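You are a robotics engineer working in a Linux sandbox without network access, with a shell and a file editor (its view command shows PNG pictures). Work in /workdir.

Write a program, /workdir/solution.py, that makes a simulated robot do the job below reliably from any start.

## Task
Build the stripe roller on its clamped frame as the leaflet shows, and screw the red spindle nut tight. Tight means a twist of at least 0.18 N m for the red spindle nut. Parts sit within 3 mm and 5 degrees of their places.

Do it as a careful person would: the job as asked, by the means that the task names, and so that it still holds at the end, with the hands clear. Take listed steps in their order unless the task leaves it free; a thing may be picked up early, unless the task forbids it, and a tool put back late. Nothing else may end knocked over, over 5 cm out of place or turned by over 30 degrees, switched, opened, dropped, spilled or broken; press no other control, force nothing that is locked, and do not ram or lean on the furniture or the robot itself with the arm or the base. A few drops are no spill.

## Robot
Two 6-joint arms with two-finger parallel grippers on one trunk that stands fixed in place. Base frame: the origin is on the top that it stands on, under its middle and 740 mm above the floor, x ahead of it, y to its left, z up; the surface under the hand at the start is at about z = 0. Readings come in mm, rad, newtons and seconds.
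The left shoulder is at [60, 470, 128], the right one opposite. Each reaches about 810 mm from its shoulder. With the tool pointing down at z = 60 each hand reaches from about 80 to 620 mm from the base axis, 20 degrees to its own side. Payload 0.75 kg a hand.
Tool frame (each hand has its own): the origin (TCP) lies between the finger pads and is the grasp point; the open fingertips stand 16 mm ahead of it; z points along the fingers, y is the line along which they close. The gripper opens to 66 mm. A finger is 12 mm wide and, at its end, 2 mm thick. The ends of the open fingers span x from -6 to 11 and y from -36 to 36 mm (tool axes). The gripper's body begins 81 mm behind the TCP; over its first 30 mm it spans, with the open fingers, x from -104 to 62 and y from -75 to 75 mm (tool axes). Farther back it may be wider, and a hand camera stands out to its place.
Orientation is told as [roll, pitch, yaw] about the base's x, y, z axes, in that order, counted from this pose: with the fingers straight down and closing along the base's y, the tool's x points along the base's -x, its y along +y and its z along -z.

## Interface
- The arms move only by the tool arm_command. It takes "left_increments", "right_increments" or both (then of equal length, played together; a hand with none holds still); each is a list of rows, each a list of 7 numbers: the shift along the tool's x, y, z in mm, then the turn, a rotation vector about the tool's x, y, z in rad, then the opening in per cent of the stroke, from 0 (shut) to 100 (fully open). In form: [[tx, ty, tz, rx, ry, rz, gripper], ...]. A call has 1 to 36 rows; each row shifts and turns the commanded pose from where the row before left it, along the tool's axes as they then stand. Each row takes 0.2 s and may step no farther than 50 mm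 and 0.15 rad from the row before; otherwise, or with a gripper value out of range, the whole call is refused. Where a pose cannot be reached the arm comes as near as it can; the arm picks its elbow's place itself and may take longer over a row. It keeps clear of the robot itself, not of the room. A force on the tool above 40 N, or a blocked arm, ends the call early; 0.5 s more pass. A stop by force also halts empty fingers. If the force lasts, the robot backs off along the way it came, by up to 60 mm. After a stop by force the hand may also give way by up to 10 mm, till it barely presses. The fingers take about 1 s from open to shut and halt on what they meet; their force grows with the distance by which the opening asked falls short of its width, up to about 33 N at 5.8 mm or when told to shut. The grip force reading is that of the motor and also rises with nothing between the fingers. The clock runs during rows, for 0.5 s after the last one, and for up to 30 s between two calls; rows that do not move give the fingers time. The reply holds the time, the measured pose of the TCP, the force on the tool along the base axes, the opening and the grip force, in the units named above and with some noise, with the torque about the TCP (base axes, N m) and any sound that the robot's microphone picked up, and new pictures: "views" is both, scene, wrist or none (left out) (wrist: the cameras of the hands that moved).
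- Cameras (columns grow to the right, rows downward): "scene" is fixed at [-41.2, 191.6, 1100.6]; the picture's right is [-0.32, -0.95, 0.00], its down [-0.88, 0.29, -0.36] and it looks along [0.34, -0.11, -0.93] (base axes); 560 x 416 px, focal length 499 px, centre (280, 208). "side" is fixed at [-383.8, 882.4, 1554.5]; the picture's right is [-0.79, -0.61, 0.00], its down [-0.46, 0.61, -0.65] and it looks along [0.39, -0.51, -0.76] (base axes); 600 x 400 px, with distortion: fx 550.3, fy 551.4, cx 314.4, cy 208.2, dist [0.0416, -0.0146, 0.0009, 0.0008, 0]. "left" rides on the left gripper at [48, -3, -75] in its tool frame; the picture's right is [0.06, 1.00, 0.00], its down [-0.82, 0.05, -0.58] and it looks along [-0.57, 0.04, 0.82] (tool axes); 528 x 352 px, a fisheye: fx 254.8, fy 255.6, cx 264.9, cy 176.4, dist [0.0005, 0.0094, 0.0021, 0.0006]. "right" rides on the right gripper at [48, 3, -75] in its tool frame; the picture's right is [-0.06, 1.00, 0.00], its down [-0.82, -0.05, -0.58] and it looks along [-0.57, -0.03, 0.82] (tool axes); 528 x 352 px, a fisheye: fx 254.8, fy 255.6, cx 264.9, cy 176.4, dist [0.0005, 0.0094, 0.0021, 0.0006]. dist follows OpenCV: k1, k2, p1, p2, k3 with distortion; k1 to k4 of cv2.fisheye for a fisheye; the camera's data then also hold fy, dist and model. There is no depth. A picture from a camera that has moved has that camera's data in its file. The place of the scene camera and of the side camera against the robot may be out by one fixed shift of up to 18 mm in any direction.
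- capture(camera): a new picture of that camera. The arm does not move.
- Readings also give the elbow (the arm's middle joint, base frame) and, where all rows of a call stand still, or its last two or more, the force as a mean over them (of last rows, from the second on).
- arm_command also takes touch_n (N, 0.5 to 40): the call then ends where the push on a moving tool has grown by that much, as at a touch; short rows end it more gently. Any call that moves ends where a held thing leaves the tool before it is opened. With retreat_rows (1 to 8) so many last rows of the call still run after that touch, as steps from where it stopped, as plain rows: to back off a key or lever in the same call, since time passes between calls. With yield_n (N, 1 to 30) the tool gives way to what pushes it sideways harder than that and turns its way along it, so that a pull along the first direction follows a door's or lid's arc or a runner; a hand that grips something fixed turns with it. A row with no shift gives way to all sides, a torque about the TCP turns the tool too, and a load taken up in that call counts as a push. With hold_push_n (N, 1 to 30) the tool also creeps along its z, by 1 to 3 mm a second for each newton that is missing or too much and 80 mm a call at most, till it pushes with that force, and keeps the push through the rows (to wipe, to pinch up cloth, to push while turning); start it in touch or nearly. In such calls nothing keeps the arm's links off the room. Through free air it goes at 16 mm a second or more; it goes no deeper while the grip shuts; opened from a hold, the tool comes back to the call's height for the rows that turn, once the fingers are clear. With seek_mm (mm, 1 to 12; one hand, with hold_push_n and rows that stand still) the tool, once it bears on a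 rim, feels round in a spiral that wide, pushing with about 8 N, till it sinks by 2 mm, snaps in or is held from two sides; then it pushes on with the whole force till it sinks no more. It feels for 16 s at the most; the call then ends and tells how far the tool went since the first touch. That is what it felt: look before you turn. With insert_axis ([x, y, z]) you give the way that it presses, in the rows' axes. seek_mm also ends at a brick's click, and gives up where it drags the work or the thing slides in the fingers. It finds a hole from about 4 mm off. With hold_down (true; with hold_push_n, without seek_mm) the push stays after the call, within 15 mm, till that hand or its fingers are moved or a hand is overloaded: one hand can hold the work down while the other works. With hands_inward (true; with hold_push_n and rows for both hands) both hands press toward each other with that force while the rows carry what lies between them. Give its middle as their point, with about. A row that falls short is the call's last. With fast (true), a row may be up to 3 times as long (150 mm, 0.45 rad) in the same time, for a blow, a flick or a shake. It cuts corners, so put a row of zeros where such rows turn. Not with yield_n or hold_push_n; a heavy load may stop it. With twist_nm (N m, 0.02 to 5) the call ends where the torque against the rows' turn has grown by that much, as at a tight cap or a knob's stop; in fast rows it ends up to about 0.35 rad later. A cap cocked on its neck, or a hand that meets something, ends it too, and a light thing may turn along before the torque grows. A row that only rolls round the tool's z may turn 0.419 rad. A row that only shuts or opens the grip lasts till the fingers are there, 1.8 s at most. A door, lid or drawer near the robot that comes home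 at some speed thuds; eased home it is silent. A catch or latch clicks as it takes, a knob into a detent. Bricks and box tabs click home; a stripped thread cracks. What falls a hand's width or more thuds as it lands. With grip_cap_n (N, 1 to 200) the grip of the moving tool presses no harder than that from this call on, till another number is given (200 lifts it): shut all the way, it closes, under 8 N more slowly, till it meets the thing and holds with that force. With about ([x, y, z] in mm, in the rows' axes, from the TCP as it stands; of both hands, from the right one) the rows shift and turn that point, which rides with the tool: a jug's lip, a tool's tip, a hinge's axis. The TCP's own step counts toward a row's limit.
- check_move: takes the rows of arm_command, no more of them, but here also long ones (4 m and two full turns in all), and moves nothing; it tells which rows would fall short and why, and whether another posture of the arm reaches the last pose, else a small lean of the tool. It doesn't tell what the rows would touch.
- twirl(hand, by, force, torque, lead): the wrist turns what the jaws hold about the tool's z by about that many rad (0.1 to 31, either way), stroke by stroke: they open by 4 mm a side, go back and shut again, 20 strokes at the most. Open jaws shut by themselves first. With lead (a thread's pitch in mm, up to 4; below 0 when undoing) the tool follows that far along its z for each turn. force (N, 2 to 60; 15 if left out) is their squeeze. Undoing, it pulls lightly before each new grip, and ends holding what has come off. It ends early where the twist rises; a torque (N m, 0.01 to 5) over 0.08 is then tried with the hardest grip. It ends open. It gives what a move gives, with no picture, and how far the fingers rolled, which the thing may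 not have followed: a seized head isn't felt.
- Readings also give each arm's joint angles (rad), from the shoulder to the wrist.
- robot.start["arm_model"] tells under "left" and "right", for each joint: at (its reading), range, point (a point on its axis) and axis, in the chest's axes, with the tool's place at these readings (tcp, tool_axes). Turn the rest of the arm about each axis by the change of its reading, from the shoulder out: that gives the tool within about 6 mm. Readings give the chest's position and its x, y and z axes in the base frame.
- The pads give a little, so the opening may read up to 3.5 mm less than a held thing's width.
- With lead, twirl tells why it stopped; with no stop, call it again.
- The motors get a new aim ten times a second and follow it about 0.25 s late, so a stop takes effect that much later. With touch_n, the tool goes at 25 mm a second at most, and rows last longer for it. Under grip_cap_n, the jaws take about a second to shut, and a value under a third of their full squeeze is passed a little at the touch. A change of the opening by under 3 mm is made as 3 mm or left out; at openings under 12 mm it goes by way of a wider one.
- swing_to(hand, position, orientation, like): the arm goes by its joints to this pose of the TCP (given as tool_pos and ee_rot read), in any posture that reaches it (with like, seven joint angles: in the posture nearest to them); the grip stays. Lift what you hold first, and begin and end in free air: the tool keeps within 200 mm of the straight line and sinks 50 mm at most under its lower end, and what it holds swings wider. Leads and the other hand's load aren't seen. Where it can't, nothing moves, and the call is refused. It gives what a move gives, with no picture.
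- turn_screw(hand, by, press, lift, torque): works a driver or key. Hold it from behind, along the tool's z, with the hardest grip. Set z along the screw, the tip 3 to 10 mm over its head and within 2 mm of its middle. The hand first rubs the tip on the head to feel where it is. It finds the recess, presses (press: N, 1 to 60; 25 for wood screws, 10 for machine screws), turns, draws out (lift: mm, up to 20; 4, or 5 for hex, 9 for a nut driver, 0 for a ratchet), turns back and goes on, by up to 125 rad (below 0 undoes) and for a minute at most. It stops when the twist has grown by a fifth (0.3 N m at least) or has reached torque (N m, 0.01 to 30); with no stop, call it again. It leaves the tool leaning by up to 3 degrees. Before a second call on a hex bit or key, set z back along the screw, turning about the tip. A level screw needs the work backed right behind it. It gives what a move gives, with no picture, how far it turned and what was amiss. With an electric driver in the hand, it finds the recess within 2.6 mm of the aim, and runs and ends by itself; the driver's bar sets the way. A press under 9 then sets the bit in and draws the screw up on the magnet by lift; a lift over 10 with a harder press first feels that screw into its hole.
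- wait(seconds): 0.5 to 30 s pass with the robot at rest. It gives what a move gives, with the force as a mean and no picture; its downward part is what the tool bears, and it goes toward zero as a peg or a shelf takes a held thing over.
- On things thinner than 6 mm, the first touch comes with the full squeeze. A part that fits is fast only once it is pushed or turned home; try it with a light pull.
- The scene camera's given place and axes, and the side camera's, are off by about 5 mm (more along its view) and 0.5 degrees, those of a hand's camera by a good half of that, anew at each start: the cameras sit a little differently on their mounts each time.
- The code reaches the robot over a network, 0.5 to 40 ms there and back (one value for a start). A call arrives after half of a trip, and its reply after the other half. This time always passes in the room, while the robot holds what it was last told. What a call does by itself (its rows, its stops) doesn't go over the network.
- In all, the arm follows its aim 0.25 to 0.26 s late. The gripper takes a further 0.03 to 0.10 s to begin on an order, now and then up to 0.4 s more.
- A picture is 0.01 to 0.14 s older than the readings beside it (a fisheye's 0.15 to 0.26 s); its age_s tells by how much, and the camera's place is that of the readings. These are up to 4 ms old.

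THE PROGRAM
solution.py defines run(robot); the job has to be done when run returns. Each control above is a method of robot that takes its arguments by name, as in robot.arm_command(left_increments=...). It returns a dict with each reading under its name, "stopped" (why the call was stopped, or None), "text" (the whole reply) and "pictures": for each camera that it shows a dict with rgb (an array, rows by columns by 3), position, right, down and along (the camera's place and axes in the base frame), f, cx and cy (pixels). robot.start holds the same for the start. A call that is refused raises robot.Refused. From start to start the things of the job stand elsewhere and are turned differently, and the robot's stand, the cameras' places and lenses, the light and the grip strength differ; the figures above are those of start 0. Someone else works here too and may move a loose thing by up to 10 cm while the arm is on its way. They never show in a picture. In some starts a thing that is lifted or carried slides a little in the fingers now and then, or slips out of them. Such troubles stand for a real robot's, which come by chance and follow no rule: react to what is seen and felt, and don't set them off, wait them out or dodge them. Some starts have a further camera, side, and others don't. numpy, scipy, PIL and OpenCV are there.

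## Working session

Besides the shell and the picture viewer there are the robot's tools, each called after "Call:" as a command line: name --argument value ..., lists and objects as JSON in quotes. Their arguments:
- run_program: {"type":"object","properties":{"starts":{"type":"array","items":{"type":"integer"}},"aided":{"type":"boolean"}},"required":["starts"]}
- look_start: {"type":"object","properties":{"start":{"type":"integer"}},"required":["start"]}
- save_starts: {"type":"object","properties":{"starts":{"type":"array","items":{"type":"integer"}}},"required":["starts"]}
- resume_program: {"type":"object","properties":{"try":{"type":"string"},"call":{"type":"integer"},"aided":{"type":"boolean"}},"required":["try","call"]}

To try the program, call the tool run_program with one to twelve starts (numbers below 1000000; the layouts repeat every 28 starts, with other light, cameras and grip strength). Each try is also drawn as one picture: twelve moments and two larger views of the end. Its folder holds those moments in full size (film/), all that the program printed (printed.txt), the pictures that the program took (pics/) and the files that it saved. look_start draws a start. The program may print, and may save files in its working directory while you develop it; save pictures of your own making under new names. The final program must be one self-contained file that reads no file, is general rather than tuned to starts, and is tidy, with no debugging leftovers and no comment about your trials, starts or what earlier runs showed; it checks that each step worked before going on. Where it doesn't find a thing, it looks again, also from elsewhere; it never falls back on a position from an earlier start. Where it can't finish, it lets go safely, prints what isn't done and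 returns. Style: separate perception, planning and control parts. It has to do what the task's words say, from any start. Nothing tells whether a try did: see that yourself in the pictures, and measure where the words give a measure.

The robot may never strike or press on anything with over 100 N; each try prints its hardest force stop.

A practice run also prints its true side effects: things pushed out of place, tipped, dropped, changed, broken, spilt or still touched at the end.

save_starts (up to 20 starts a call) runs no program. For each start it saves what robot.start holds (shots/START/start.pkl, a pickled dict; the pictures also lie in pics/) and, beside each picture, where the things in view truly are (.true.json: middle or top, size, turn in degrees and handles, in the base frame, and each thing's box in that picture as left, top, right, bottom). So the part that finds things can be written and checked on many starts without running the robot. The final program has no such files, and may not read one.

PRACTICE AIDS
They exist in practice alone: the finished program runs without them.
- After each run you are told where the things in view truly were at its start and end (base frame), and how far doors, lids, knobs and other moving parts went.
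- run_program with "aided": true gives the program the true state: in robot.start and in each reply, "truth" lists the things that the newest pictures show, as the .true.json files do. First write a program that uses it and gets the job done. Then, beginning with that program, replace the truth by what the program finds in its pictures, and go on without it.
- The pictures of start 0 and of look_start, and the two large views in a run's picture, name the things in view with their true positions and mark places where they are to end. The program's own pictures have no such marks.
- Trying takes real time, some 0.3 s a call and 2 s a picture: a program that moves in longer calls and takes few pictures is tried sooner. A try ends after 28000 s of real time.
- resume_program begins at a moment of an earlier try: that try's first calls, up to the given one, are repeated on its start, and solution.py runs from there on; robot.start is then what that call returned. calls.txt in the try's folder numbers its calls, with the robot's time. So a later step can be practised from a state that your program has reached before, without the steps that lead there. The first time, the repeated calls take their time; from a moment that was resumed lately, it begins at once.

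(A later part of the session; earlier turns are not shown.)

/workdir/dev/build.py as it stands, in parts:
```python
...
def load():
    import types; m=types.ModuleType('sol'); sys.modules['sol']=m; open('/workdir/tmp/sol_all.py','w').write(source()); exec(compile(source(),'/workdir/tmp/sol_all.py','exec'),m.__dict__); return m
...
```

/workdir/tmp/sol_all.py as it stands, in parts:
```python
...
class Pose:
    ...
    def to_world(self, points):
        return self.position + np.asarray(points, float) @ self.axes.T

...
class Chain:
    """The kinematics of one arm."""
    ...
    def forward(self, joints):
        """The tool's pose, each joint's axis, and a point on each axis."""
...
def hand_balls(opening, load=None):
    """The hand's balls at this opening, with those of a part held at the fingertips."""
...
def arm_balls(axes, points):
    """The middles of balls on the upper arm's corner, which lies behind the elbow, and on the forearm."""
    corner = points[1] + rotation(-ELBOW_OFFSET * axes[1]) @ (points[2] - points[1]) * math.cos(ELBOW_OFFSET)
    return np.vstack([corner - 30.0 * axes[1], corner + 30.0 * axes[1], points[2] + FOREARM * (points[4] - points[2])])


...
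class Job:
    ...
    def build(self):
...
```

Call:
run_program --starts '[4,11,90,92,93,96,97,98,99,101,102,104]'

```text
start 4: the program ran to its end; ended at 708 s after 379 calls; force stops 0; side effects: none; picture: runs/020_start4/film.png
truly, at the start (base frame, mm): orange end disc middle [53.0, -83.0, 5.0], turned -177.0 degrees; wide yellow ring middle [328.0, -17.0, 13.0], turned -84.0 degrees; short black spacer middle [112.0, -309.0, 5.0], turned -41.0 degrees; narrow blue ring middle [384.0, 83.0, 7.0], turned 20.0 degrees; long white spacer middle [391.0, -179.0, 10.0], turned 151.0 degrees; narrow blue ring middle [200.0, -181.0, 7.0], turned -178.0 degrees; short black spacer middle [158.0, 147.0, 5.0], turned 90.0 degrees; wide yellow ring middle [363.0, -280.0, 13.0], turned 96.0 degrees; orange end disc middle [214.0, -417.0, 5.0], turned 176.0 degrees; red spindle nut middle [66.0, 48.0, 8.0], turned 1.0 degrees; stencil frame middle [263.0, 510.0, 22.0], turned -90.0 degrees; blank stencil middle [382.0, 510.0, 8.0], turned -89.0 degrees; letter stencil middle [385.0, 441.0, 8.0], turned -88.0 degrees; blue clamp bar middle [177.0, 510.0, 6.0], turned -90.0 degrees; letter stencil middle [382.0, 372.0, 8.0], turned -92.0 degrees; letter stencil middle [385.0, 579.0, 8.0], turned -92.0 degrees
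truly, at the end (base frame, mm): orange end disc middle [275.0, -124.0, 47.0], turned -72.0 degrees; wide yellow ring middle [275.0, -125.0, 65.0], turned -87.0 degrees; short black spacer middle [275.0, -125.0, 139.0], turned -53.0 degrees; narrow blue ring middle [275.0, -125.0, 127.0], turned 32.0 degrees; long white spacer middle [275.0, -124.0, 111.0], turned 137.0 degrees; narrow blue ring middle [275.0, -125.0, 94.0], turned -177.0 degrees; short black spacer middle [275.0, -124.0, 83.0], turned 72.0 degrees; wide yellow ring middle [275.0, -125.0, 157.0], turned -177.0 degrees; orange end disc middle [275.0, -125.0, 175.0], turned -106.0 degrees; red spindle nut middle [275.0, -125.0, 188.0], turned 160.0 degrees; stencil frame middle [263.0, 510.0, 22.0], turned -90.0 degrees; letter stencil middle [385.0, 441.0, 8.0], turned -88.0 degrees; blank stencil middle [382.0, 510.0, 8.0], turned -89.0 degrees; blue clamp bar middle [177.0, 510.0, 6.0], turned -90.0 degrees; letter stencil middle [382.0, 372.0, 8.0], turned -92.0 degrees; letter stencil middle [385.0, 579.0, 8.0], turned -92.0 degrees
Trying again: the narrow blue ring is not where it was
    wind_nut wound 0.32 idle 0.04
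    run_nut_down wound in 8 strokes
real 1110 cpu 93

start 11: the program ran to its end; ended at 744 s after 390 calls; force stops 0; side effects: none; picture: runs/020_start11/film.png
truly, at the start (base frame, mm): orange end disc middle [203.0, 33.0, 5.0], turned 169.0 degrees; wide yellow ring middle [347.0, -46.0, 13.0], turned 54.0 degrees; short black spacer middle [353.0, -274.0, 5.0], turned 35.0 degrees; narrow blue ring middle [172.0, -84.0, 7.0], turned -40.0 degrees; long white spacer middle [67.0, -157.0, 10.0], turned 152.0 degrees; narrow blue ring middle [154.0, -334.0, 7.0], turned 21.0 degrees; short black spacer middle [296.0, 179.0, 5.0], turned 92.0 degrees; wide yellow ring middle [339.0, -143.0, 13.0], turned 161.0 degrees; orange end disc middle [313.0, -431.0, 5.0], turned 70.0 degrees; red spindle nut middle [228.0, -360.0, 8.0], turned -122.0 degrees; stencil frame middle [263.0, 510.0, 22.0], turned -90.0 degrees; letter stencil middle [385.0, 441.0, 8.0], turned -88.0 degrees; blank stencil middle [382.0, 510.0, 8.0], turned -89.0 degrees; blue clamp bar middle [177.0, 510.0, 6.0], turned -90.0 degrees; letter stencil middle [382.0, 372.0, 8.0], turned -92.0 degrees; letter stencil middle [385.0, 579.0, 8.0], turned -92.0 degrees
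truly, at the end (base frame, mm): orange end disc middle [275.0, -125.0, 47.0], turned 159.0 degrees; wide yellow ring middle [275.0, -125.0, 65.0], turned 56.0 degrees; short black spacer middle [275.0, -125.0, 139.0], turned 78.0 degrees; narrow blue ring middle [275.0, -125.0, 94.0], turned -75.0 degrees; long white spacer middle [275.0, -125.0, 111.0], turned 120.0 degrees; narrow blue ring middle [276.0, -125.0, 127.0], turned 19.0 degrees; short black spacer middle [275.0, -125.0, 83.0], turned 79.0 degrees; wide yellow ring middle [275.0, -125.0, 157.0], turned 174.0 degrees; orange end disc middle [275.0, -125.0, 175.0], turned 138.0 degrees; red spindle nut middle [275.0, -125.0, 188.0], turned 81.0 degrees; stencil frame middle [263.0, 510.0, 22.0], turned -90.0 degrees; letter stencil middle [385.0, 441.0, 8.0], turned -88.0 degrees; blank stencil middle [382.0, 510.0, 8.0], turned -89.0 degrees; letter stencil middle [382.0, 372.0, 8.0], turned -92.0 degrees; blue clamp bar middle [177.0, 510.0, 6.0], turned -90.0 degrees; letter stencil middle [385.0, 579.0, 8.0], turned -92.0 degrees
Trying again: something is now in the way to the red spindle nut
 #284 t529 r n10 [230.2, -359.6, 66.5] op51.9 g0.0 F[9.0, -0.7, -1.6] Tz0.08   {'the right upper arm leant on something, up to 21 N': ''}
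 #286 t531 r n5 [226.2, -358.9, 41.7] op51.9 g0.1 F[1.7, -0.6, 3.8] Tz0.11   {'the right upper arm leant on something, up to 25 N': ''}
Trying again: the fingers missed the red spindle nut
Trying again: something is now in the way to the red spindle nut
    wind_nut wound 0.48 idle 0.04
    run_nut_down wound in 8 strokes
real 1175 cpu 114

start 90: the program ran to its end; ended at 669 s after 351 calls; force stops 0; side effects: none; picture: runs/020_start90/film.png
truly, at the start (base frame, mm): orange end disc middle [186.0, -158.0, 5.0], turned 110.0 degrees; wide yellow ring middle [440.0, -199.0, 13.0], turned 174.0 degrees; short black spacer middle [166.0, -243.0, 5.0], turned 84.0 degrees; narrow blue ring middle [389.0, 110.0, 7.0], turned -121.0 degrees; long white spacer middle [244.0, -207.0, 10.0], turned -26.0 degrees; narrow blue ring middle [138.0, -54.0, 7.0], turned -22.0 degrees; short black spacer middle [481.0, 107.0, 5.0], turned -175.0 degrees; wide yellow ring middle [425.0, -298.0, 13.0], turned 85.0 degrees; orange end disc middle [274.0, -410.0, 5.0], turned 156.0 degrees; red spindle nut middle [375.0, 11.0, 8.0], turned -134.0 degrees; stencil frame middle [313.0, 460.0, 22.0], turned -90.0 degrees; blue clamp bar middle [227.0, 460.0, 6.0], turned -90.0 degrees; blank stencil middle [432.0, 460.0, 8.0], turned -89.0 degrees; letter stencil middle [435.0, 529.0, 8.0], turned -92.0 degrees; letter stencil middle [435.0, 391.0, 8.0], turned -88.0 degrees; letter stencil middle [432.0, 598.0, 8.0], turned -88.0 degrees
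truly, at the end (base frame, mm): orange end disc middle [325.0, -175.0, 47.0], turned 100.0 degrees; wide yellow ring middle [325.0, -175.0, 157.0], turned -84.0 degrees; short black spacer middle [325.0, -175.0, 83.0], turned 61.0 degrees; narrow blue ring middle [325.0, -175.0, 127.0], turned -162.0 degrees; long white spacer middle [325.0, -175.0, 111.0], turned -146.0 degrees; narrow blue ring middle [325.0, -175.0, 94.0], turned -58.0 degrees; short black spacer middle [325.0, -175.0, 139.0], turned 141.0 degrees; wide yellow ring middle [325.0, -174.0, 65.0], turned 99.0 degrees; orange end disc middle [325.0, -175.0, 175.0], turned -122.0 degrees; red spindle nut middle [325.0, -175.0, 188.0], turned 90.0 degrees; stencil frame middle [313.0, 460.0, 22.0], turned -90.0 degrees; blue clamp bar middle [227.0, 460.0, 6.0], turned -90.0 degrees; blank stencil middle [432.0, 460.0, 8.0], turned -89.0 degrees; letter stencil middle [435.0, 529.0, 8.0], turned -92.0 degrees; letter stencil middle [435.0, 391.0, 8.0], turned -88.0 degrees; letter stencil middle [432.0, 598.0, 8.0], turned -88.0 degrees
    wind_nut wound 0.33 idle 0.04
    run_nut_down wound in 8 strokes
real 1052 cpu 79

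start 92: the program ran to its end; ended at 607 s after 329 calls; force stops 0; side effects: none; picture: runs/020_start92/film.png
truly, at the start (base frame, mm): orange end disc middle [332.0, -49.0, 5.0], turned -43.0 degrees; wide yellow ring middle [135.0, -164.0, 13.0], turned -83.0 degrees; short black spacer middle [399.0, -142.0, 5.0], turned -142.0 degrees; narrow blue ring middle [435.0, -262.0, 7.0], turned -149.0 degrees; long white spacer middle [227.0, -82.0, 10.0], turned 14.0 degrees; narrow blue ring middle [296.0, -473.0, 7.0], turned 143.0 degrees; short black spacer middle [261.0, -164.0, 5.0], turned 95.0 degrees; wide yellow ring middle [184.0, 28.0, 13.0], turned -166.0 degrees; orange end disc middle [182.0, -269.0, 5.0], turned -156.0 degrees; red spindle nut middle [102.0, -61.0, 8.0], turned 68.0 degrees; stencil leaflet middle [609.0, 460.0, 133.0], turned -90.0 degrees; blank stencil middle [432.0, 460.0, 8.0], turned -89.0 degrees; stencil frame middle [313.0, 460.0, 22.0], turned -90.0 degrees; letter stencil middle [435.0, 529.0, 8.0], turned -92.0 degrees; letter stencil middle [435.0, 391.0, 8.0], turned -88.0 degrees; letter stencil middle [432.0, 598.0, 8.0], turned -88.0 degrees
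truly, at the end (base frame, mm): orange end disc middle [325.0, -175.0, 47.0], turned -59.0 degrees; wide yellow ring middle [325.0, -175.0, 157.0], turned -118.0 degrees; short black spacer middle [325.0, -175.0, 83.0], turned -141.0 degrees; narrow blue ring middle [325.0, -174.0, 94.0], turned -161.0 degrees; long white spacer middle [325.0, -175.0, 111.0], turned -2.0 degrees; narrow blue ring middle [325.0, -175.0, 127.0], turned 137.0 degrees; short black spacer middle [325.0, -175.0, 139.0], turned 53.0 degrees; wide yellow ring middle [325.0, -175.0, 65.0], turned 170.0 degrees; orange end disc middle [325.0, -175.0, 175.0], turned -180.0 degrees; red spindle nut middle [325.0, -175.0, 188.0], turned -43.0 degrees; stencil frame middle [313.0, 460.0, 22.0], turned -90.0 degrees; blue clamp bar middle [227.0, 460.0, 6.0], turned -90.0 degrees; blank stencil middle [432.0, 460.0, 8.0], turned -89.0 degrees; letter stencil middle [435.0, 529.0, 8.0], turned -92.0 degrees; letter stencil middle [435.0, 391.0, 8.0], turned -88.0 degrees; letter stencil middle [432.0, 598.0, 8.0], turned -88.0 degrees
Trying again: the narrow blue ring is not where it was
Trying again: the narrow blue ring is not where it was
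Trying again: the place for the short black spacer is no longer free
    wind_nut wound 0.31 idle 0.05
    run_nut_down wound in 8 strokes
real 1034 cpu 83

start 93: the program ran to its end; ended at 610 s after 319 calls; force stops 0; side effects: none; picture: runs/020_start93/film.png
truly, at the start (base frame, mm): orange end disc middle [234.0, 8.0, 5.0], turned -1.0 degrees; wide yellow ring middle [112.0, -67.0, 13.0], turned 74.0 degrees; short black spacer middle [341.0, -409.0, 5.0], turned -13.0 degrees; narrow blue ring middle [481.0, 128.0, 7.0], turned 55.0 degrees; long white spacer middle [176.0, 56.0, 10.0], turned 115.0 degrees; narrow blue ring middle [160.0, -274.0, 7.0], turned 149.0 degrees; short black spacer middle [407.0, -60.0, 5.0], turned 169.0 degrees; wide yellow ring middle [431.0, -224.0, 13.0], turned 59.0 degrees; orange end disc middle [193.0, -126.0, 5.0], turned 153.0 degrees; red spindle nut middle [277.0, -393.0, 8.0], turned 40.0 degrees; stencil frame middle [313.0, 510.0, 22.0], turned -90.0 degrees; blue clamp bar middle [227.0, 510.0, 6.0], turned -90.0 degrees; blank stencil middle [432.0, 510.0, 8.0], turned -89.0 degrees; letter stencil middle [435.0, 441.0, 8.0], turned -88.0 degrees; letter stencil middle [432.0, 372.0, 8.0], turned -92.0 degrees; letter stencil middle [435.0, 579.0, 8.0], turned -92.0 degrees
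truly, at the end (base frame, mm): orange end disc middle [325.0, -125.0, 47.0], turned -23.0 degrees; wide yellow ring middle [325.0, -125.0, 157.0], turned 42.0 degrees; short black spacer middle [326.0, -125.0, 139.0], turned 88.0 degrees; narrow blue ring middle [325.0, -124.0, 127.0], turned 11.0 degrees; long white spacer middle [325.0, -124.0, 111.0], turned 93.0 degrees; narrow blue ring middle [325.0, -125.0, 94.0], turned 136.0 degrees; short black spacer middle [325.0, -125.0, 83.0], turned 173.0 degrees; wide yellow ring middle [325.0, -125.0, 65.0], turned 79.0 degrees; orange end disc middle [325.0, -125.0, 175.0], turned 136.0 degrees; red spindle nut middle [325.0, -125.0, 188.0], turned 14.0 degrees; stencil frame middle [313.0, 510.0, 22.0], turned -90.0 degrees; blue clamp bar middle [227.0, 510.0, 6.0], turned -90.0 degrees; blank stencil middle [432.0, 510.0, 8.0], turned -89.0 degrees; letter stencil middle [435.0, 441.0, 8.0], turned -88.0 degrees; letter stencil middle [432.0, 372.0, 8.0], turned -92.0 degrees; letter stencil middle [435.0, 579.0, 8.0], turned -92.0 degrees
    wind_nut wound 0.39 idle 0.05
    run_nut_down wound in 8 strokes
real 980 cpu 66

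start 96: the program ran to its end; ended at 619 s after 333 calls; force stops 0; side effects: none; picture: runs/020_start96/film.png
truly, at the start (base frame, mm): orange end disc middle [284.0, -24.0, 5.0], turned 22.0 degrees; wide yellow ring middle [411.0, -55.0, 13.0], turned -97.0 degrees; short black spacer middle [167.0, -366.0, 5.0], turned -12.0 degrees; narrow blue ring middle [409.0, 47.0, 7.0], turned 55.0 degrees; long white spacer middle [320.0, -92.0, 10.0], turned 104.0 degrees; narrow blue ring middle [264.0, 51.0, 7.0], turned 174.0 degrees; short black spacer middle [98.0, -45.0, 5.0], turned 51.0 degrees; wide yellow ring middle [432.0, -221.0, 13.0], turned -138.0 degrees; orange end disc middle [203.0, -206.0, 5.0], turned -76.0 degrees; red spindle nut middle [219.0, -282.0, 8.0], turned -137.0 degrees; stencil frame middle [313.0, 460.0, 22.0], turned -90.0 degrees; blue clamp bar middle [227.0, 460.0, 6.0], turned -90.0 degrees; blank stencil middle [432.0, 460.0, 8.0], turned -89.0 degrees; letter stencil middle [435.0, 529.0, 8.0], turned -92.0 degrees; letter stencil middle [435.0, 391.0, 8.0], turned -88.0 degrees; letter stencil middle [432.0, 598.0, 8.0], turned -88.0 degrees
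truly, at the end (base frame, mm): orange end disc middle [325.0, -175.0, 47.0], turned 1.0 degrees; wide yellow ring middle [325.0, -175.0, 65.0], turned -100.0 degrees; short black spacer middle [325.0, -175.0, 139.0], turned 23.0 degrees; narrow blue ring middle [325.0, -175.0, 127.0], turned 16.0 degrees; long white spacer middle [325.0, -175.0, 111.0], turned 94.0 degrees; narrow blue ring middle [325.0, -175.0, 94.0], turned 147.0 degrees; short black spacer middle [325.0, -175.0, 83.0], turned 104.0 degrees; wide yellow ring middle [325.0, -175.0, 157.0], turned -34.0 degrees; orange end disc middle [325.0, -175.0, 175.0], turned -90.0 degrees; red spindle nut middle [325.0, -175.0, 188.0], turned -29.0 degrees; stencil frame middle [313.0, 460.0, 22.0], turned -90.0 degrees; blue clamp bar middle [227.0, 460.0, 6.0], turned -90.0 degrees; blank stencil middle [432.0, 460.0, 8.0], turned -89.0 degrees; letter stencil middle [435.0, 529.0, 8.0], turned -92.0 degrees; letter stencil middle [435.0, 391.0, 8.0], turned -88.0 degrees; letter stencil middle [432.0, 598.0, 8.0], turned -88.0 degrees
    wind_nut wound 0.41 idle 0.06
    run_nut_down wound in 8 strokes
real 1019 cpu 79

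start 97: the program ran to its end; ended at 650 s after 349 calls; force stops 0; side effects: none; picture: runs/020_start97/film.png
truly, at the start (base frame, mm): orange end disc middle [428.0, -12.0, 5.0], turned 176.0 degrees; wide yellow ring middle [437.0, 146.0, 13.0], turned -123.0 degrees; short black spacer middle [154.0, -303.0, 5.0], turned 135.0 degrees; narrow blue ring middle [323.0, -2.0, 7.0], turned -46.0 degrees; long white spacer middle [189.0, -241.0, 10.0], turned -135.0 degrees; narrow blue ring middle [229.0, -103.0, 7.0], turned 34.0 degrees; short black spacer middle [115.0, 15.0, 5.0], turned 178.0 degrees; wide yellow ring middle [75.0, -163.0, 13.0], turned 2.0 degrees; orange end disc middle [373.0, -448.0, 5.0], turned 5.0 degrees; red spindle nut middle [414.0, -270.0, 8.0], turned -41.0 degrees; stencil frame middle [313.0, 510.0, 22.0], turned -90.0 degrees; blue clamp bar middle [227.0, 510.0, 6.0], turned -90.0 degrees; blank stencil middle [432.0, 510.0, 8.0], turned -89.0 degrees; letter stencil middle [435.0, 441.0, 8.0], turned -88.0 degrees; letter stencil middle [432.0, 372.0, 8.0], turned -92.0 degrees; letter stencil middle [435.0, 579.0, 8.0], turned -92.0 degrees
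truly, at the end (base frame, mm): orange end disc middle [325.0, -125.0, 175.0], turned -153.0 degrees; wide yellow ring middle [326.0, -125.0, 157.0], turned 173.0 degrees; short black spacer middle [325.0, -125.0, 139.0], turned 128.0 degrees; narrow blue ring middle [325.0, -125.0, 94.0], turned -53.0 degrees; long white spacer middle [325.0, -125.0, 111.0], turned -143.0 degrees; narrow blue ring middle [326.0, -125.0, 127.0], turned -48.0 degrees; short black spacer middle [325.0, -124.0, 83.0], turned -167.0 degrees; wide yellow ring middle [325.0, -125.0, 65.0], turned -31.0 degrees; orange end disc middle [326.0, -125.0, 47.0], turned 54.0 degrees; red spindle nut middle [325.0, -125.0, 188.0], turned -174.0 degrees; stencil frame middle [313.0, 510.0, 22.0], turned -90.0 degrees; blue clamp bar middle [227.0, 510.0, 6.0], turned -90.0 degrees; letter stencil middle [435.0, 441.0, 8.0], turned -88.0 degrees; blank stencil middle [432.0, 510.0, 8.0], turned -89.0 degrees; letter stencil middle [432.0, 372.0, 8.0], turned -92.0 degrees; letter stencil middle [435.0, 579.0, 8.0], turned -92.0 degrees
Trying again: the place for the wide yellow ring is no longer free
    wind_nut wound 0.31 idle 0.06
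    run_nut_down wound in 8 strokes
real 1044 cpu 85

start 98: the program ran to its end; ended at 659 s after 355 calls; force stops 0; side effects: none; picture: runs/020_start98/film.png
truly, at the start (base frame, mm): orange end disc middle [116.0, -120.0, 5.0], turned 156.0 degrees; wide yellow ring middle [322.0, 157.0, 13.0], turned 128.0 degrees; short black spacer middle [332.0, -361.0, 5.0], turned 174.0 degrees; narrow blue ring middle [380.0, -142.0, 7.0], turned 83.0 degrees; long white spacer middle [175.0, -203.0, 10.0], turned 21.0 degrees; narrow blue ring middle [369.0, 19.0, 7.0], turned -35.0 degrees; short black spacer middle [406.0, 132.0, 5.0], turned 68.0 degrees; wide yellow ring middle [275.0, 19.0, 13.0], turned -24.0 degrees; orange end disc middle [198.0, -346.0, 5.0], turned -62.0 degrees; red spindle nut middle [63.0, -230.0, 8.0], turned -122.0 degrees; stencil frame middle [263.0, 510.0, 22.0], turned -90.0 degrees; letter stencil middle [385.0, 441.0, 8.0], turned -88.0 degrees; blank stencil middle [382.0, 510.0, 8.0], turned -89.0 degrees; blue clamp bar middle [177.0, 510.0, 6.0], turned -90.0 degrees; letter stencil middle [382.0, 372.0, 8.0], turned -92.0 degrees; letter stencil middle [385.0, 579.0, 8.0], turned -92.0 degrees
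truly, at the end (base frame, mm): orange end disc middle [275.0, -125.0, 47.0], turned 123.0 degrees; wide yellow ring middle [275.0, -125.0, 157.0], turned 135.0 degrees; short black spacer middle [275.0, -124.0, 83.0], turned -134.0 degrees; narrow blue ring middle [275.0, -124.0, 94.0], turned 31.0 degrees; long white spacer middle [275.0, -125.0, 111.0], turned -46.0 degrees; narrow blue ring middle [275.0, -125.0, 127.0], turned 116.0 degrees; short black spacer middle [275.0, -125.0, 139.0], turned 40.0 degrees; wide yellow ring middle [275.0, -124.0, 65.0], turned -33.0 degrees; orange end disc middle [275.0, -125.0, 175.0], turned -57.0 degrees; red spindle nut middle [275.0, -125.0, 188.0], turned 31.0 degrees; stencil frame middle [263.0, 510.0, 22.0], turned -90.0 degrees; letter stencil middle [385.0, 441.0, 8.0], turned -88.0 degrees; blank stencil middle [382.0, 510.0, 8.0], turned -89.0 degrees; letter stencil middle [382.0, 372.0, 8.0], turned -92.0 degrees; blue clamp bar middle [177.0, 510.0, 6.0], turned -90.0 degrees; stencil leaflet middle [559.0, 510.0, 133.0], turned -90.0 degrees
Trying again: the orange end disc is not where it was
    wind_nut wound 0.39 idle 0.04
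    run_nut_down wound in 8 strokes
real 1073 cpu 81

start 99: the program ran to its end; ended at 616 s after 337 calls; force stops 0; side effects: none; picture: runs/020_start99/film.png
truly, at the start (base frame, mm): orange end disc middle [161.0, 21.0, 5.0], turned 164.0 degrees; wide yellow ring middle [327.0, -70.0, 13.0], turned -156.0 degrees; short black spacer middle [450.0, -242.0, 5.0], turned -16.0 degrees; narrow blue ring middle [230.0, -208.0, 7.0], turned -28.0 degrees; long white spacer middle [422.0, -308.0, 10.0], turned -99.0 degrees; narrow blue ring middle [118.0, -128.0, 7.0], turned -158.0 degrees; short black spacer middle [398.0, 130.0, 5.0], turned 132.0 degrees; wide yellow ring middle [443.0, -53.0, 13.0], turned -129.0 degrees; orange end disc middle [199.0, -312.0, 5.0], turned -50.0 degrees; red spindle nut middle [351.0, 24.0, 8.0], turned 162.0 degrees; stencil frame middle [313.0, 460.0, 22.0], turned -90.0 degrees; blue clamp bar middle [227.0, 460.0, 6.0], turned -90.0 degrees; blank stencil middle [432.0, 460.0, 8.0], turned -89.0 degrees; letter stencil middle [435.0, 529.0, 8.0], turned -92.0 degrees; letter stencil middle [435.0, 391.0, 8.0], turned -88.0 degrees; letter stencil middle [432.0, 598.0, 8.0], turned -88.0 degrees
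truly, at the end (base frame, mm): orange end disc middle [325.0, -175.0, 47.0], turned 128.0 degrees; wide yellow ring middle [325.0, -175.0, 157.0], turned -164.0 degrees; short black spacer middle [325.0, -175.0, 83.0], turned -25.0 degrees; narrow blue ring middle [325.0, -175.0, 127.0], turned -147.0 degrees; long white spacer middle [324.0, -175.0, 111.0], turned -75.0 degrees; narrow blue ring middle [325.0, -175.0, 94.0], turned 172.0 degrees; short black spacer middle [325.0, -175.0, 139.0], turned 91.0 degrees; wide yellow ring middle [325.0, -175.0, 65.0], turned -127.0 degrees; orange end disc middle [325.0, -175.0, 175.0], turned -82.0 degrees; red spindle nut middle [325.0, -175.0, 188.0], turned 27.0 degrees; stencil frame middle [313.0, 460.0, 22.0], turned -90.0 degrees; blue clamp bar middle [227.0, 460.0, 6.0], turned -90.0 degrees; blank stencil middle [432.0, 460.0, 8.0], turned -89.0 degrees; letter stencil middle [435.0, 391.0, 8.0], turned -88.0 degrees; letter stencil middle [432.0, 322.0, 8.0], turned -92.0 degrees; stencil leaflet middle [609.0, 460.0, 133.0], turned -90.0 degrees
    wind_nut wound 0.33 idle 0.04
    run_nut_down wound in 8 strokes
real 1029 cpu 75

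start 101: the program ran to its end; ended at 698 s after 377 calls; force stops 0; side effects: none; picture: runs/020_start101/film.png
truly, at the start (base frame, mm): orange end disc middle [378.0, 143.0, 5.0], turned -22.0 degrees; wide yellow ring middle [277.0, 20.0, 13.0], turned 150.0 degrees; short black spacer middle [364.0, -429.0, 5.0], turned -113.0 degrees; narrow blue ring middle [151.0, -143.0, 7.0], turned 107.0 degrees; long white spacer middle [395.0, -35.0, 10.0], turned -144.0 degrees; narrow blue ring middle [408.0, 72.0, 7.0], turned -82.0 degrees; short black spacer middle [312.0, 119.0, 5.0], turned -71.0 degrees; wide yellow ring middle [184.0, -27.0, 13.0], turned 62.0 degrees; orange end disc middle [412.0, -125.0, 5.0], turned -114.0 degrees; red spindle nut middle [208.0, 94.0, 8.0], turned 54.0 degrees; steel washer middle [340.0, 242.0, 17.0], turned 90.0 degrees; green thumb nut middle [273.0, 244.0, 8.0], turned 90.0 degrees; washer rest middle [340.0, 242.0, 8.0], turned -90.0 degrees; letter stencil middle [432.0, 234.0, 8.0], turned -88.0 degrees; stripe roller leaflet middle [585.0, -75.0, 133.0], turned -83.0 degrees; letter stencil middle [435.0, 303.0, 8.0], turned -89.0 degrees
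truly, at the end (base frame, mm): orange end disc middle [325.0, -125.0, 175.0], turned -99.0 degrees; wide yellow ring middle [325.0, -125.0, 157.0], turned 132.0 degrees; short black spacer middle [325.0, -125.0, 83.0], turned -55.0 degrees; narrow blue ring middle [325.0, -125.0, 94.0], turned 85.0 degrees; long white spacer middle [325.0, -125.0, 111.0], turned -142.0 degrees; narrow blue ring middle [325.0, -125.0, 127.0], turned -135.0 degrees; short black spacer middle [325.0, -125.0, 139.0], turned -114.0 degrees; wide yellow ring middle [325.0, -125.0, 65.0], turned 42.0 degrees; orange end disc middle [325.0, -125.0, 47.0], turned -23.0 degrees; red spindle nut middle [325.0, -125.0, 188.0], turned -4.0 degrees; stencil frame middle [313.0, 510.0, 22.0], turned -90.0 degrees; blue clamp bar middle [227.0, 510.0, 6.0], turned -90.0 degrees; blank stencil middle [432.0, 510.0, 8.0], turned -89.0 degrees; letter stencil middle [435.0, 441.0, 8.0], turned -88.0 degrees; letter stencil middle [432.0, 372.0, 8.0], turned -92.0 degrees; letter stencil middle [435.0, 303.0, 8.0], turned -89.0 degrees
Trying again: something is now in the way to the red spindle nut
Trying again: something is now in the way to the red spindle nut
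Trying again: something is now in the way to the red spindle nut
Trying again: something is now in the way to the red spindle nut
    wind_nut wound 0.34 idle 0.04
    run_nut_down wound in 8 strokes
real 1111 cpu 74

start 102: the program ran to its end; ended at 716 s after 373 calls; force stops 0; side effects: none; picture: runs/020_start102/film.png
truly, at the start (base frame, mm): orange end disc middle [227.0, -244.0, 5.0], turned -66.0 degrees; wide yellow ring middle [294.0, 20.0, 13.0], turned 171.0 degrees; short black spacer middle [152.0, -279.0, 5.0], turned -30.0 degrees; narrow blue ring middle [94.0, -202.0, 7.0], turned 4.0 degrees; long white spacer middle [383.0, 31.0, 10.0], turned 61.0 degrees; narrow blue ring middle [250.0, -136.0, 7.0], turned -180.0 degrees; short black spacer middle [401.0, -116.0, 5.0], turned -86.0 degrees; wide yellow ring middle [338.0, -72.0, 13.0], turned 72.0 degrees; orange end disc middle [217.0, -500.0, 5.0], turned -89.0 degrees; red spindle nut middle [419.0, -277.0, 8.0], turned 4.0 degrees; stencil frame middle [313.0, 460.0, 22.0], turned -90.0 degrees; blue clamp bar middle [227.0, 460.0, 6.0], turned -90.0 degrees; blank stencil middle [432.0, 460.0, 8.0], turned -89.0 degrees; letter stencil middle [435.0, 529.0, 8.0], turned -92.0 degrees; letter stencil middle [435.0, 391.0, 8.0], turned -88.0 degrees; letter stencil middle [432.0, 598.0, 8.0], turned -88.0 degrees
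truly, at the end (base frame, mm): orange end disc middle [325.0, -175.0, 47.0], turned -148.0 degrees; wide yellow ring middle [325.0, -175.0, 65.0], turned 151.0 degrees; short black spacer middle [325.0, -175.0, 139.0], turned -48.0 degrees; narrow blue ring middle [325.0, -175.0, 127.0], turned -31.0 degrees; long white spacer middle [325.0, -174.0, 111.0], turned 27.0 degrees; narrow blue ring middle [326.0, -175.0, 94.0], turned 172.0 degrees; short black spacer middle [325.0, -175.0, 83.0], turned -61.0 degrees; wide yellow ring middle [326.0, -175.0, 157.0], turned 65.0 degrees; orange end disc middle [325.0, -175.0, 175.0], turned -43.0 degrees; red spindle nut middle [325.0, -175.0, 188.0], turned -152.0 degrees; stencil frame middle [313.0, 460.0, 22.0], turned -90.0 degrees; blue clamp bar middle [227.0, 460.0, 6.0], turned -90.0 degrees; blank stencil middle [432.0, 460.0, 8.0], turned -89.0 degrees; letter stencil middle [435.0, 529.0, 8.0], turned -92.0 degrees; letter stencil middle [435.0, 391.0, 8.0], turned -88.0 degrees; letter stencil middle [432.0, 598.0, 8.0], turned -88.0 degrees
Trying again: the orange end disc is not where it was
    wind_nut wound 0.36 idle 0.04
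    run_nut_down wound in 8 strokes
real 1145 cpu 123

start 104: the program ran to its end; ended at 654 s after 336 calls; force stops 0; side effects: none; picture: runs/020_start104/film.png
truly, at the start (base frame, mm): orange end disc middle [480.0, -96.0, 5.0], turned -77.0 degrees; wide yellow ring middle [349.0, 55.0, 13.0], turned -147.0 degrees; short black spacer middle [230.0, -293.0, 5.0], turned 98.0 degrees; narrow blue ring middle [222.0, -78.0, 7.0], turned 44.0 degrees; long white spacer middle [338.0, -12.0, 10.0], turned 178.0 degrees; narrow blue ring middle [443.0, -190.0, 7.0], turned 5.0 degrees; short black spacer middle [233.0, 16.0, 5.0], turned -5.0 degrees; wide yellow ring middle [486.0, 76.0, 13.0], turned 67.0 degrees; orange end disc middle [234.0, -241.0, 5.0], turned 87.0 degrees; red spindle nut middle [232.0, -182.0, 8.0], turned 6.0 degrees; stencil frame middle [313.0, 510.0, 22.0], turned -90.0 degrees; blue clamp bar middle [227.0, 510.0, 6.0], turned -90.0 degrees; blank stencil middle [432.0, 510.0, 8.0], turned -89.0 degrees; letter stencil middle [435.0, 441.0, 8.0], turned -88.0 degrees; letter stencil middle [432.0, 372.0, 8.0], turned -92.0 degrees; letter stencil middle [435.0, 579.0, 8.0], turned -92.0 degrees
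truly, at the end (base frame, mm): orange end disc middle [326.0, -125.0, 47.0], turned 173.0 degrees; wide yellow ring middle [325.0, -125.0, 65.0], turned 156.0 degrees; short black spacer middle [325.0, -125.0, 139.0], turned 13.0 degrees; narrow blue ring middle [325.0, -125.0, 94.0], turned 19.0 degrees; long white spacer middle [325.0, -125.0, 111.0], turned 169.0 degrees; narrow blue ring middle [325.0, -125.0, 127.0], turned 21.0 degrees; short black spacer middle [325.0, -125.0, 83.0], turned -19.0 degrees; wide yellow ring middle [325.0, -125.0, 157.0], turned 16.0 degrees; orange end disc middle [324.0, -125.0, 175.0], turned -5.0 degrees; red spindle nut middle [325.0, -125.0, 188.0], turned 78.0 degrees; stencil frame middle [313.0, 510.0, 22.0], turned -90.0 degrees; blue clamp bar middle [227.0, 510.0, 6.0], turned -90.0 degrees; blank stencil middle [432.0, 510.0, 8.0], turned -89.0 degrees; letter stencil middle [435.0, 441.0, 8.0], turned -88.0 degrees; letter stencil middle [432.0, 372.0, 8.0], turned -92.0 degrees; letter stencil middle [435.0, 579.0, 8.0], turned -92.0 degrees
    wind_nut wound 0.38 idle 0.02
    run_nut_down wound in 8 strokes
real 1042 cpu 80
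```

```bash
cd /workdir; sed -n '/== red/,+42p' runs/020_start11/trace.txt | head -50 | cut -c1-220; echo; sed -n '/== red/,+22p' runs/020_start101/trace.txt | head -24 | cut -c1-220; python3 - <<'E'
import sys; sys.path.insert(0,'/workdir/dev'); import lg
L=lg.log('020_start11')
for n in (282,284,286,287): print(n,L[n][2].get('right_joint angles'),L[n][2].get('right_elbow'),L[n][2].get('right_ee_rot'))
E
```

```text
    choose == red spindle nut [ 236.91 -360.21   16.  ] right tilt 0.4 room 4.4 open 52.4
 #281 t522 r n19 [230.7, -354.4, 70.4] op66.0 g0.1 F[0.2, -0.1, 2.8] Tz0.1   
 #282 t523 r n2 [230.8, -354.2, 70.1] op51.9 g0.0 F[-0.3, -0.6, 2.2] Tz0.06   
 #283 pic right
Trying again: something is now in the way to the red spindle nut
    choose == red spindle nut [ 236.91 -360.08   16.  ] right tilt 0.4 room -0.8 open 52.4
 #284 t529 r n10 [230.2, -359.6, 66.5] op51.9 g0.0 F[9.0, -0.7, -1.6] Tz0.08   {'the right upper arm leant on something, up to 21 N': ''}
 #285 pic right
 #286 t531 r n5 [226.2, -358.9, 41.7] op51.9 g0.1 F[1.7, -0.6, 3.8] Tz0.11   {'the right upper arm leant on something, up to 25 N': ''}
    slide miss [ 2.25 -1.18 -3.  ] [ 0.32  0.15 -0.91] trim [-1.82  0.22  0.  ] z 41.9
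 #287 t532 r n4 [227.7, -359.2, 28.5] op51.9 g0.0 F[-0.4, 0.4, 3.5] Tz0.09   
    slide miss [ 1.28 -0.65 -0.45] [-0.02 -0.36 -0.3 ] trim [ 0.43 -0.96 -3.  ] z 28.4
 #288 t533 r n4 [227.6, -359.2, 28.4] op51.9 g0.1 F[0.5, 0.0, 3.8] Tz0.14   {'right hand out of reach, approached as far as the arm can': "row 1 (row 1: the arm would meet the robot's body; short by 3.0 mm and 0.0 rad)"}
    slide miss [0. 0. 0.] [0. 0. 0.] trim [ 1.71 -1.61 -3.45] z 28.3
 #289 t534 r n4 [227.7, -361.3, 61.1] op51.9 g0.0 F[0.4, 0.9, -4.3] Tz-0.08   
    slide miss [0.31 1.71 1.66] [ 0.17 -0.28 -0.11] trim [ 1.02 -0.96 -0.  ] z 61.3
Trying again: the fingers missed the red spindle nut
    choose == red spindle nut [ 236.91 -360.08   16.  ] right tilt 0.4 room 4.4 open 52.4
 #290 t540 r n10 [229.2, -357.7, 64.5] op51.9 g0.2 F[-4.7, 0.4, -0.8] Tz-0.05   
 #291 pic right
Trying again: something is now in the way to the red spindle nut
    choose == red spindle nut [ 236.93 -360.     16.  ] right tilt -0.2 room -2.6 open 52.4
 #292 t553 r n36 [225.5, -378.1, 90.2] op51.9 g0.0 F[0.8, -0.3, 2.2] Tz0.02   
 #293 t554 r n4 [224.0, -365.4, 57.5] op51.9 g0.1 F[0.0, -1.1, 2.7] Tz0.07   
 #294 pic right
 #295 t556 r n5 [227.7, -364.2, 35.9] op51.9 g0.0 F[0.5, -0.4, 3.9] Tz0.1   
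    slide miss [-1.72 -0.12  2.17] [ 0.06  0.09 -0.15] trim [1.66 1.67 0.  ] z 34.8
 #296 t558 r n5 [225.3, -364.6, 27.2] op51.9 g0.0 F[0.8, 0.7, 3.0] Tz0.09   
    slide miss [ 0.88  0.23 -0.07] [ 0.02 -0.   -0.48] trim [-0.07  1.55  2.17] z 26.0
 #297 t559 r n4 [226.0, -364.4, 20.5] op51.9 g0.1 F[0.7, -0.4, 2.9] Tz0.08   
    slide miss [ 0.34 -0.14 -0.35] [ 0.07 -0.13  0.13] trim [0.81 1.78 2.09] z 19.3
 #298 t560 r n2 [226.1, -364.4, 20.1] op30.0 g29.6 F[-0.1, -0.2, 4.5] Tz0.01 {'grip_cap_n': 200.0}  
 #299 t562 r n5 [224.0, -364.7, 60.9] op30.0 g29.1 F[-0.9, -0.2, -3.6] Tz-0.06   
    slide miss [1.39 0.82 1.  ] [-0.04  0.08  0.63] trim [0.49 1.07 0.  ] z 60.0
 #300 t565 r n7 [296.0, -439.9, 60.8] op30.0 g29.2 F[-4.7, 0.0, 0.6] Tz0.08   
 #301 pic right
    find_held expected [3.78 0.   3.77] [11.39  0.02] got [5.44 0.23 1.66] [23.49  0.02] q0.76
 #302 t567 r n6 [302.1, -439.6, 36.2] op30.0 g29.5 F[0.6, -1.3, 3.9] Tz0.12   
    slide miss [-0.28  0.22  1.61] [-0.03  0.05 -0.12] trim [ 1.78 -0.28  0.  ] z 32.7
 #303 t569 r n5 [302.1, -439.7, 27.6] op30.0 g28.8 F[1.5, -1.2, 3.6] Tz0.13   
    slide miss [ 0.15  0.22 -0.64] [-0.15  0.03  0.1 ] trim [ 1.49 -0.05  1.61] z 23.9
 #304 t570 r n4 [304.5, -439.2, 21.4] op30.0 g29.1 F[-3.4, -1.8, 14.2] Tz0.1   
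    slide miss [-1.84 -0.43 -1.28] [-0.33  0.25  0.28] trim [1.65 0.17 0.97] z 17.6
    choose == red spindle nut [ 310. -440.   16.] right tilt 0.0 room 21.9 open 52.4
 #307 t579 r n25 [300.8, -438.0, 59.7] op52.2 g0.0 F[1.4, 0.0, 2.6] Tz-0.05   
 #308 pic right
 #309 t581 r n5 [305.6, -436.8, 36.4] op52.2 g0.0 F[1.1, 0.2, 3.2] Tz0.05   
    slide miss [0.36 0.9  2.  ] [-0.03 -0.16 -0.19] trim [ 1.03 -0.49  0.  ] z 35.0
 #310 t582 r n5 [307.1, -435.6, 28.7] op52.2 g0.2 F[1.2, -0.1, 3.0] Tz0.05   
    slide miss [-1.07 -0.64 -1.3 ] [-0.03  0.08  0.13] trim [1.39 0.41 2.  ] z 27.3

    choose == red spindle nut [201.46  94.32  16.  ] right tilt 0.0 room 76.0 open 52.4
 #271 t504 r n18 [195.3, 104.0, 66.4] op66.0 g0.1 F[-2.0, -10.7, -0.8] Tz-0.02   
 #272 t505 r n2 [195.5, 104.3, 66.8] op52.1 g0.0 F[-3.7, -16.8, -1.3] Tz-0.01   
 #273 pic right
Trying again: something is now in the way to the red spindle nut
    choose == red spindle nut [201.46  94.33  16.  ] right tilt 0.0 room 76.0 open 52.4
 #274 t506 r n3 [195.5, 104.4, 66.5] op52.1 g0.0 F[-0.3, 0.9, 1.8] Tz-0.03   
 #275 pic right
Trying again: something is now in the way to the red spindle nut
    choose == red spindle nut [201.41  94.74  16.  ] right tilt 0.0 room 76.0 open 52.4
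 #276 t508 r n4 [196.8, 104.6, 66.2] op52.1 g0.1 F[-2.6, -13.2, -1.3] Tz0.03   
 #277 pic right
Trying again: something is now in the way to the red spindle nut
    choose == red spindle nut [201.38  95.02  16.  ] right tilt 0.0 room 74.1 open 52.4
 #278 t517 r n34 [193.2, 105.8, 59.5] op52.1 g0.0 F[-1.8, -11.3, -2.5] Tz-0.02   
 #279 pic right
Trying again: something is now in the way to the red spindle nut
    choose == red spindle nut [201.38  95.22  16.  ] right tilt 0.0 room 76.0 open 52.4
 #280 t525 r n35 [198.2, 104.9, 64.4] op52.1 g0.2 F[-0.4, -7.0, -1.0] Tz-0.02   
 #281 pic right
 #282 t526 r n4 [200.7, 104.0, 36.9] op52.1 g0.1 F[1.9, 11.2, 1.9] Tz0.01   
    slide miss [-0.38  1.75  0.95] [0.48 0.07 0.07] trim [1.7 0.8 0. ] z 36.1
 #283 t528 r n5 [201.1, 106.6, 30.9] op52.1 g0.1 F[-1.8, -5.8, 0.5] Tz-0.01   
282 [0.166, -0.393, 0.0, 2.597, 0.545, 0.979, -1.642] [1.2, -479.9, 428.1] [0.085, -0.438, 1.47]
284 [0.34, -0.592, 0.0, 2.723, 0.365, 0.726, -0.674] [-51.1, -508.9, 410.2] [0.094, -0.386, 0.754]
286 [0.346, -0.513, 0.0, 2.78, 0.436, 0.609, -0.78] [-30.0, -502.0, 419.1] [0.094, -0.382, 0.778]
287 [0.333, -0.45, 0.0, 2.803, 0.504, 0.538, -0.852] [-12.9, -495.1, 424.0] [0.105, -0.382, 0.761]
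```

```bash
cd /workdir; cat > dev/t_wall.py <<'E'
import sys,glob; sys.path.insert(0,'/workdir/dev'); import numpy as np, lg, build; S=build.load()
np.set_printoptions(precision=2,suppress=True,linewidth=200)
for d in sorted(sum((glob.glob(f'/workdir/runs/{p}*') for p in sys.argv[1:]),[])):
    try: L=lg.log(d.split('/')[-1])
    except Exception: continue
    if 'arm_model' not in L[0][2]: continue
    ch=S.Chain(L[0][2]['arm_model']['right']); best=[]; bx=[]
    for n,(name,kw,r) in enumerate(L):
        if 'right_joint angles' not in r: continue
        j=np.array(r['right_joint angles'])[S.MOVING_JOINTS]; tool,ax,pts=ch.forward(j)
        a=S.arm_balls(ax,pts); hb=S.hand_balls(r['right_opening']); h=tool.to_world(hb[:,:3])
        y=(a[:,1]-S.ARM_RADII).min(); x=(a[:,0]-S.ARM_RADII).min(); yh=(h[:,1]-hb[:,3]).min(); lean=[k for k in r if 'leant' in k]
        best.append((round(y),n,round(x),round(yh)))
        if lean: print('   LEANT',n,round(y),round(x),j,lean)
    print(d.split('/')[-1],'arm y',min(best)[:3],'arm x',min(best,key=lambda b:b[2])[:3],'hand y',min(b[3] for b in best))
E
python3 dev/t_wall.py 014 015 020; grep -l "leant" runs/*/printed.txt runs/*/calls.txt
```

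```text
014_start0 arm y (-548, 23, -14) arm x (-529, 196, -77) hand y -551
014_start19 arm y (-584, 76, -48) arm x (-529, 8, -72) hand y -553
014_start2 arm y (-589, 103, -31) arm x (-531, 129, -76) hand y -576
014_start7 arm y (-588, 248, -44) arm x (-542, 175, -79) hand y -559
015_start1 arm y (-583, 33, -98) arm x (-583, 33, -98) hand y -575
015_start10 arm y (-555, 231, -23) arm x (-532, 136, -73) hand y -584
015_start11 arm y (-555, 172, -18) arm x (-528, 281, -95) hand y -550
015_start16 arm y (-566, 268, -12) arm x (-528, 64, -75) hand y -548
015_start21 arm y (-586, 104, -64) arm x (-565, 0, -75) hand y -588
015_start23 arm y (-589, 202, -37) arm x (-530, 12, -71) hand y -574
015_start24 arm y (-584, 249, -37) arm x (-530, 226, -73) hand y -551
015_start26 arm y (-584, 230, -58) arm x (-534, 267, -116) hand y -590
015_start27 arm y (-565, 0, -44) arm x (-529, 10, -72) hand y -590
015_start3 arm y (-582, 161, -47) arm x (-555, 293, -114) hand y -588
015_start4 arm y (-589, 209, -22) arm x (-580, 55, -115) hand y -554
015_start5 arm y (-561, 367, -29) arm x (-529, 12, -72) hand y -551
020_start101 arm y (-545, 23, -12) arm x (-529, 14, -72) hand y -551
020_start102 arm y (-574, 0, -97) arm x (-574, 0, -97) hand y -592
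020_start104 arm y (-569, 176, -36) arm x (-532, 65, -74) hand y -549
   LEANT 284 -584 -138 [ 0.34 -0.59  2.72  0.36  0.73 -0.67] ['the right upper arm leant on something, up to 21 N']
   LEANT 286 -578 -119 [ 0.35 -0.51  2.78  0.44  0.61 -0.78] ['the right upper arm leant on something, up to 25 N']
020_start11 arm y (-584, 284, -138) arm x (-584, 284, -138) hand y -566
020_start4 arm y (-587, 197, -22) arm x (-529, 8, -73) hand y -582
020_start90 arm y (-559, 76, -19) arm x (-528, 193, -74) hand y -588
020_start92 arm y (-567, 222, -27) arm x (-529, 12, -73) hand y -590
020_start93 arm y (-590, 102, -35) arm x (-529, 149, -73) hand y -549
020_start96 arm y (-564, 259, -30) arm x (-528, 152, -72) hand y -583
020_start97 arm y (-571, 161, -28) arm x (-528, 203, -77) hand y -553
020_start98 arm y (-584, 237, -29) arm x (-530, 216, -75) hand y -551
020_start99 arm y (-570, 0, -51) arm x (-528, 170, -73) hand y -549
runs/011_start0/printed.txt
runs/020_start11/printed.txt
```

```bash
cd /workdir; grep "leant" runs/011_start0/printed.txt | cut -c1-250; python3 dev/t_wall.py 011 012 013 010 009; ls runs/020_start11/film | head -20; ls shots/11/pics; python3 - <<'E'
import pickle,cv2,numpy as np,os
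ims=[]
for n in (11,0,4,23):
    st=pickle.load(open(f'/workdir/shots/{n}/start.pkl','rb')); print(n,list(st['pictures']))
    k='side' if 'side' in st['pictures'] else 'scene'
    ims.append(cv2.resize(st['pictures'][k]['rgb'][:,:,::-1],(600,400)))
cv2.imwrite('/workdir/tmp/v.png',np.vstack([np.hstack(ims[:2]),np.hstack(ims[2:])]))
E
```

```text
 #19 t47 r n18 [199.4, -198.4, 275.1] op65.9 g0.1 F[-2.4, -3.5, -3.3]  stopped in row 18 (right hand): the arm was blocked (upper arm on something outside); the commanded pose is now the measured one {"right joints allow a turn about the tool's z of"
 #20 t49 r n3 [197.9, -197.2, 275.0] op65.9 g0.0 F[-0.2, -0.1, 1.6]  stopped in row 3 (right hand): the arm was blocked (upper arm on something outside); the commanded pose is now the measured one {"right joints allow a turn about the tool's z of": [
 #21 t50 r n3 [197.7, -197.1, 275.0] op65.9 g0.0 F[3.3, 8.7, 3.2]   {"right joints allow a turn about the tool's z of": [2.967, -2.967], 'the right upper arm leant on something, up to 24 N': '', 'hardest press of base, trunk or arm so far': '42 N', '
 #23 t54 r n14 [214.3, -79.9, 271.4] op65.9 g0.0 F[-2.8, -7.9, -4.4]   {"right joints allow a turn about the tool's z of": [1.571, -4.538], 'the right upper arm leant on something, up to 29 N': '', 'hardest press of base, trunk or arm so far': '42 N'
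009_start28 arm y (-598, 19, -41) arm x (-573, 16, -55) hand y -383
010_start0 arm y (-542, 0, -12) arm x (-542, 0, -12) hand y -355
   LEANT 19 -613 -47 [ 1.1  -0.38  1.83 -0.01  1.37 -0.04] ['the right upper arm leant on something, up to 41 N']
   LEANT 20 -614 -47 [ 1.1  -0.38  1.83 -0.    1.36 -0.02] ['the right upper arm leant on something, up to 42 N']
   LEANT 21 -614 -47 [ 1.1  -0.38  1.83 -0.    1.36 -0.02] ['the right upper arm leant on something, up to 24 N']
   LEANT 23 -469 19 [ 1.19  0.15  1.24 -0.    1.65  1.48] ['the right upper arm leant on something, up to 29 N']
011_start0 arm y (-614, 20, -47) arm x (-530, 8, -67) hand y -549
011_start19 arm y (-618, 19, -51) arm x (-530, 8, -68) hand y -548
012_start19 arm y (-567, 0, -48) arm x (-529, 8, -68) hand y -550
013_start19 arm y (-567, 0, -48) arm x (-529, 8, -68) hand y -550
00_0s.png
01_39s.png
02_99s.png
03_147s.png
04_174s.png
05_243s.png
06_296s.png
07_377s.png
08_451s.png
09_570s.png
10_639s.png
11_744s.png
000_left.json
000_left.png
000_left.true.json
000_right.json
000_right.png
000_right.true.json
000_scene.json
000_scene.png
000_scene.true.json
000_side.json
000_side.png
000_side.true.json
11 ['scene', 'right', 'left', 'side']
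0 ['scene', 'right', 'left', 'side']
4 ['scene', 'right', 'left', 'side']
23 ['scene', 'right', 'left', 'side']
```

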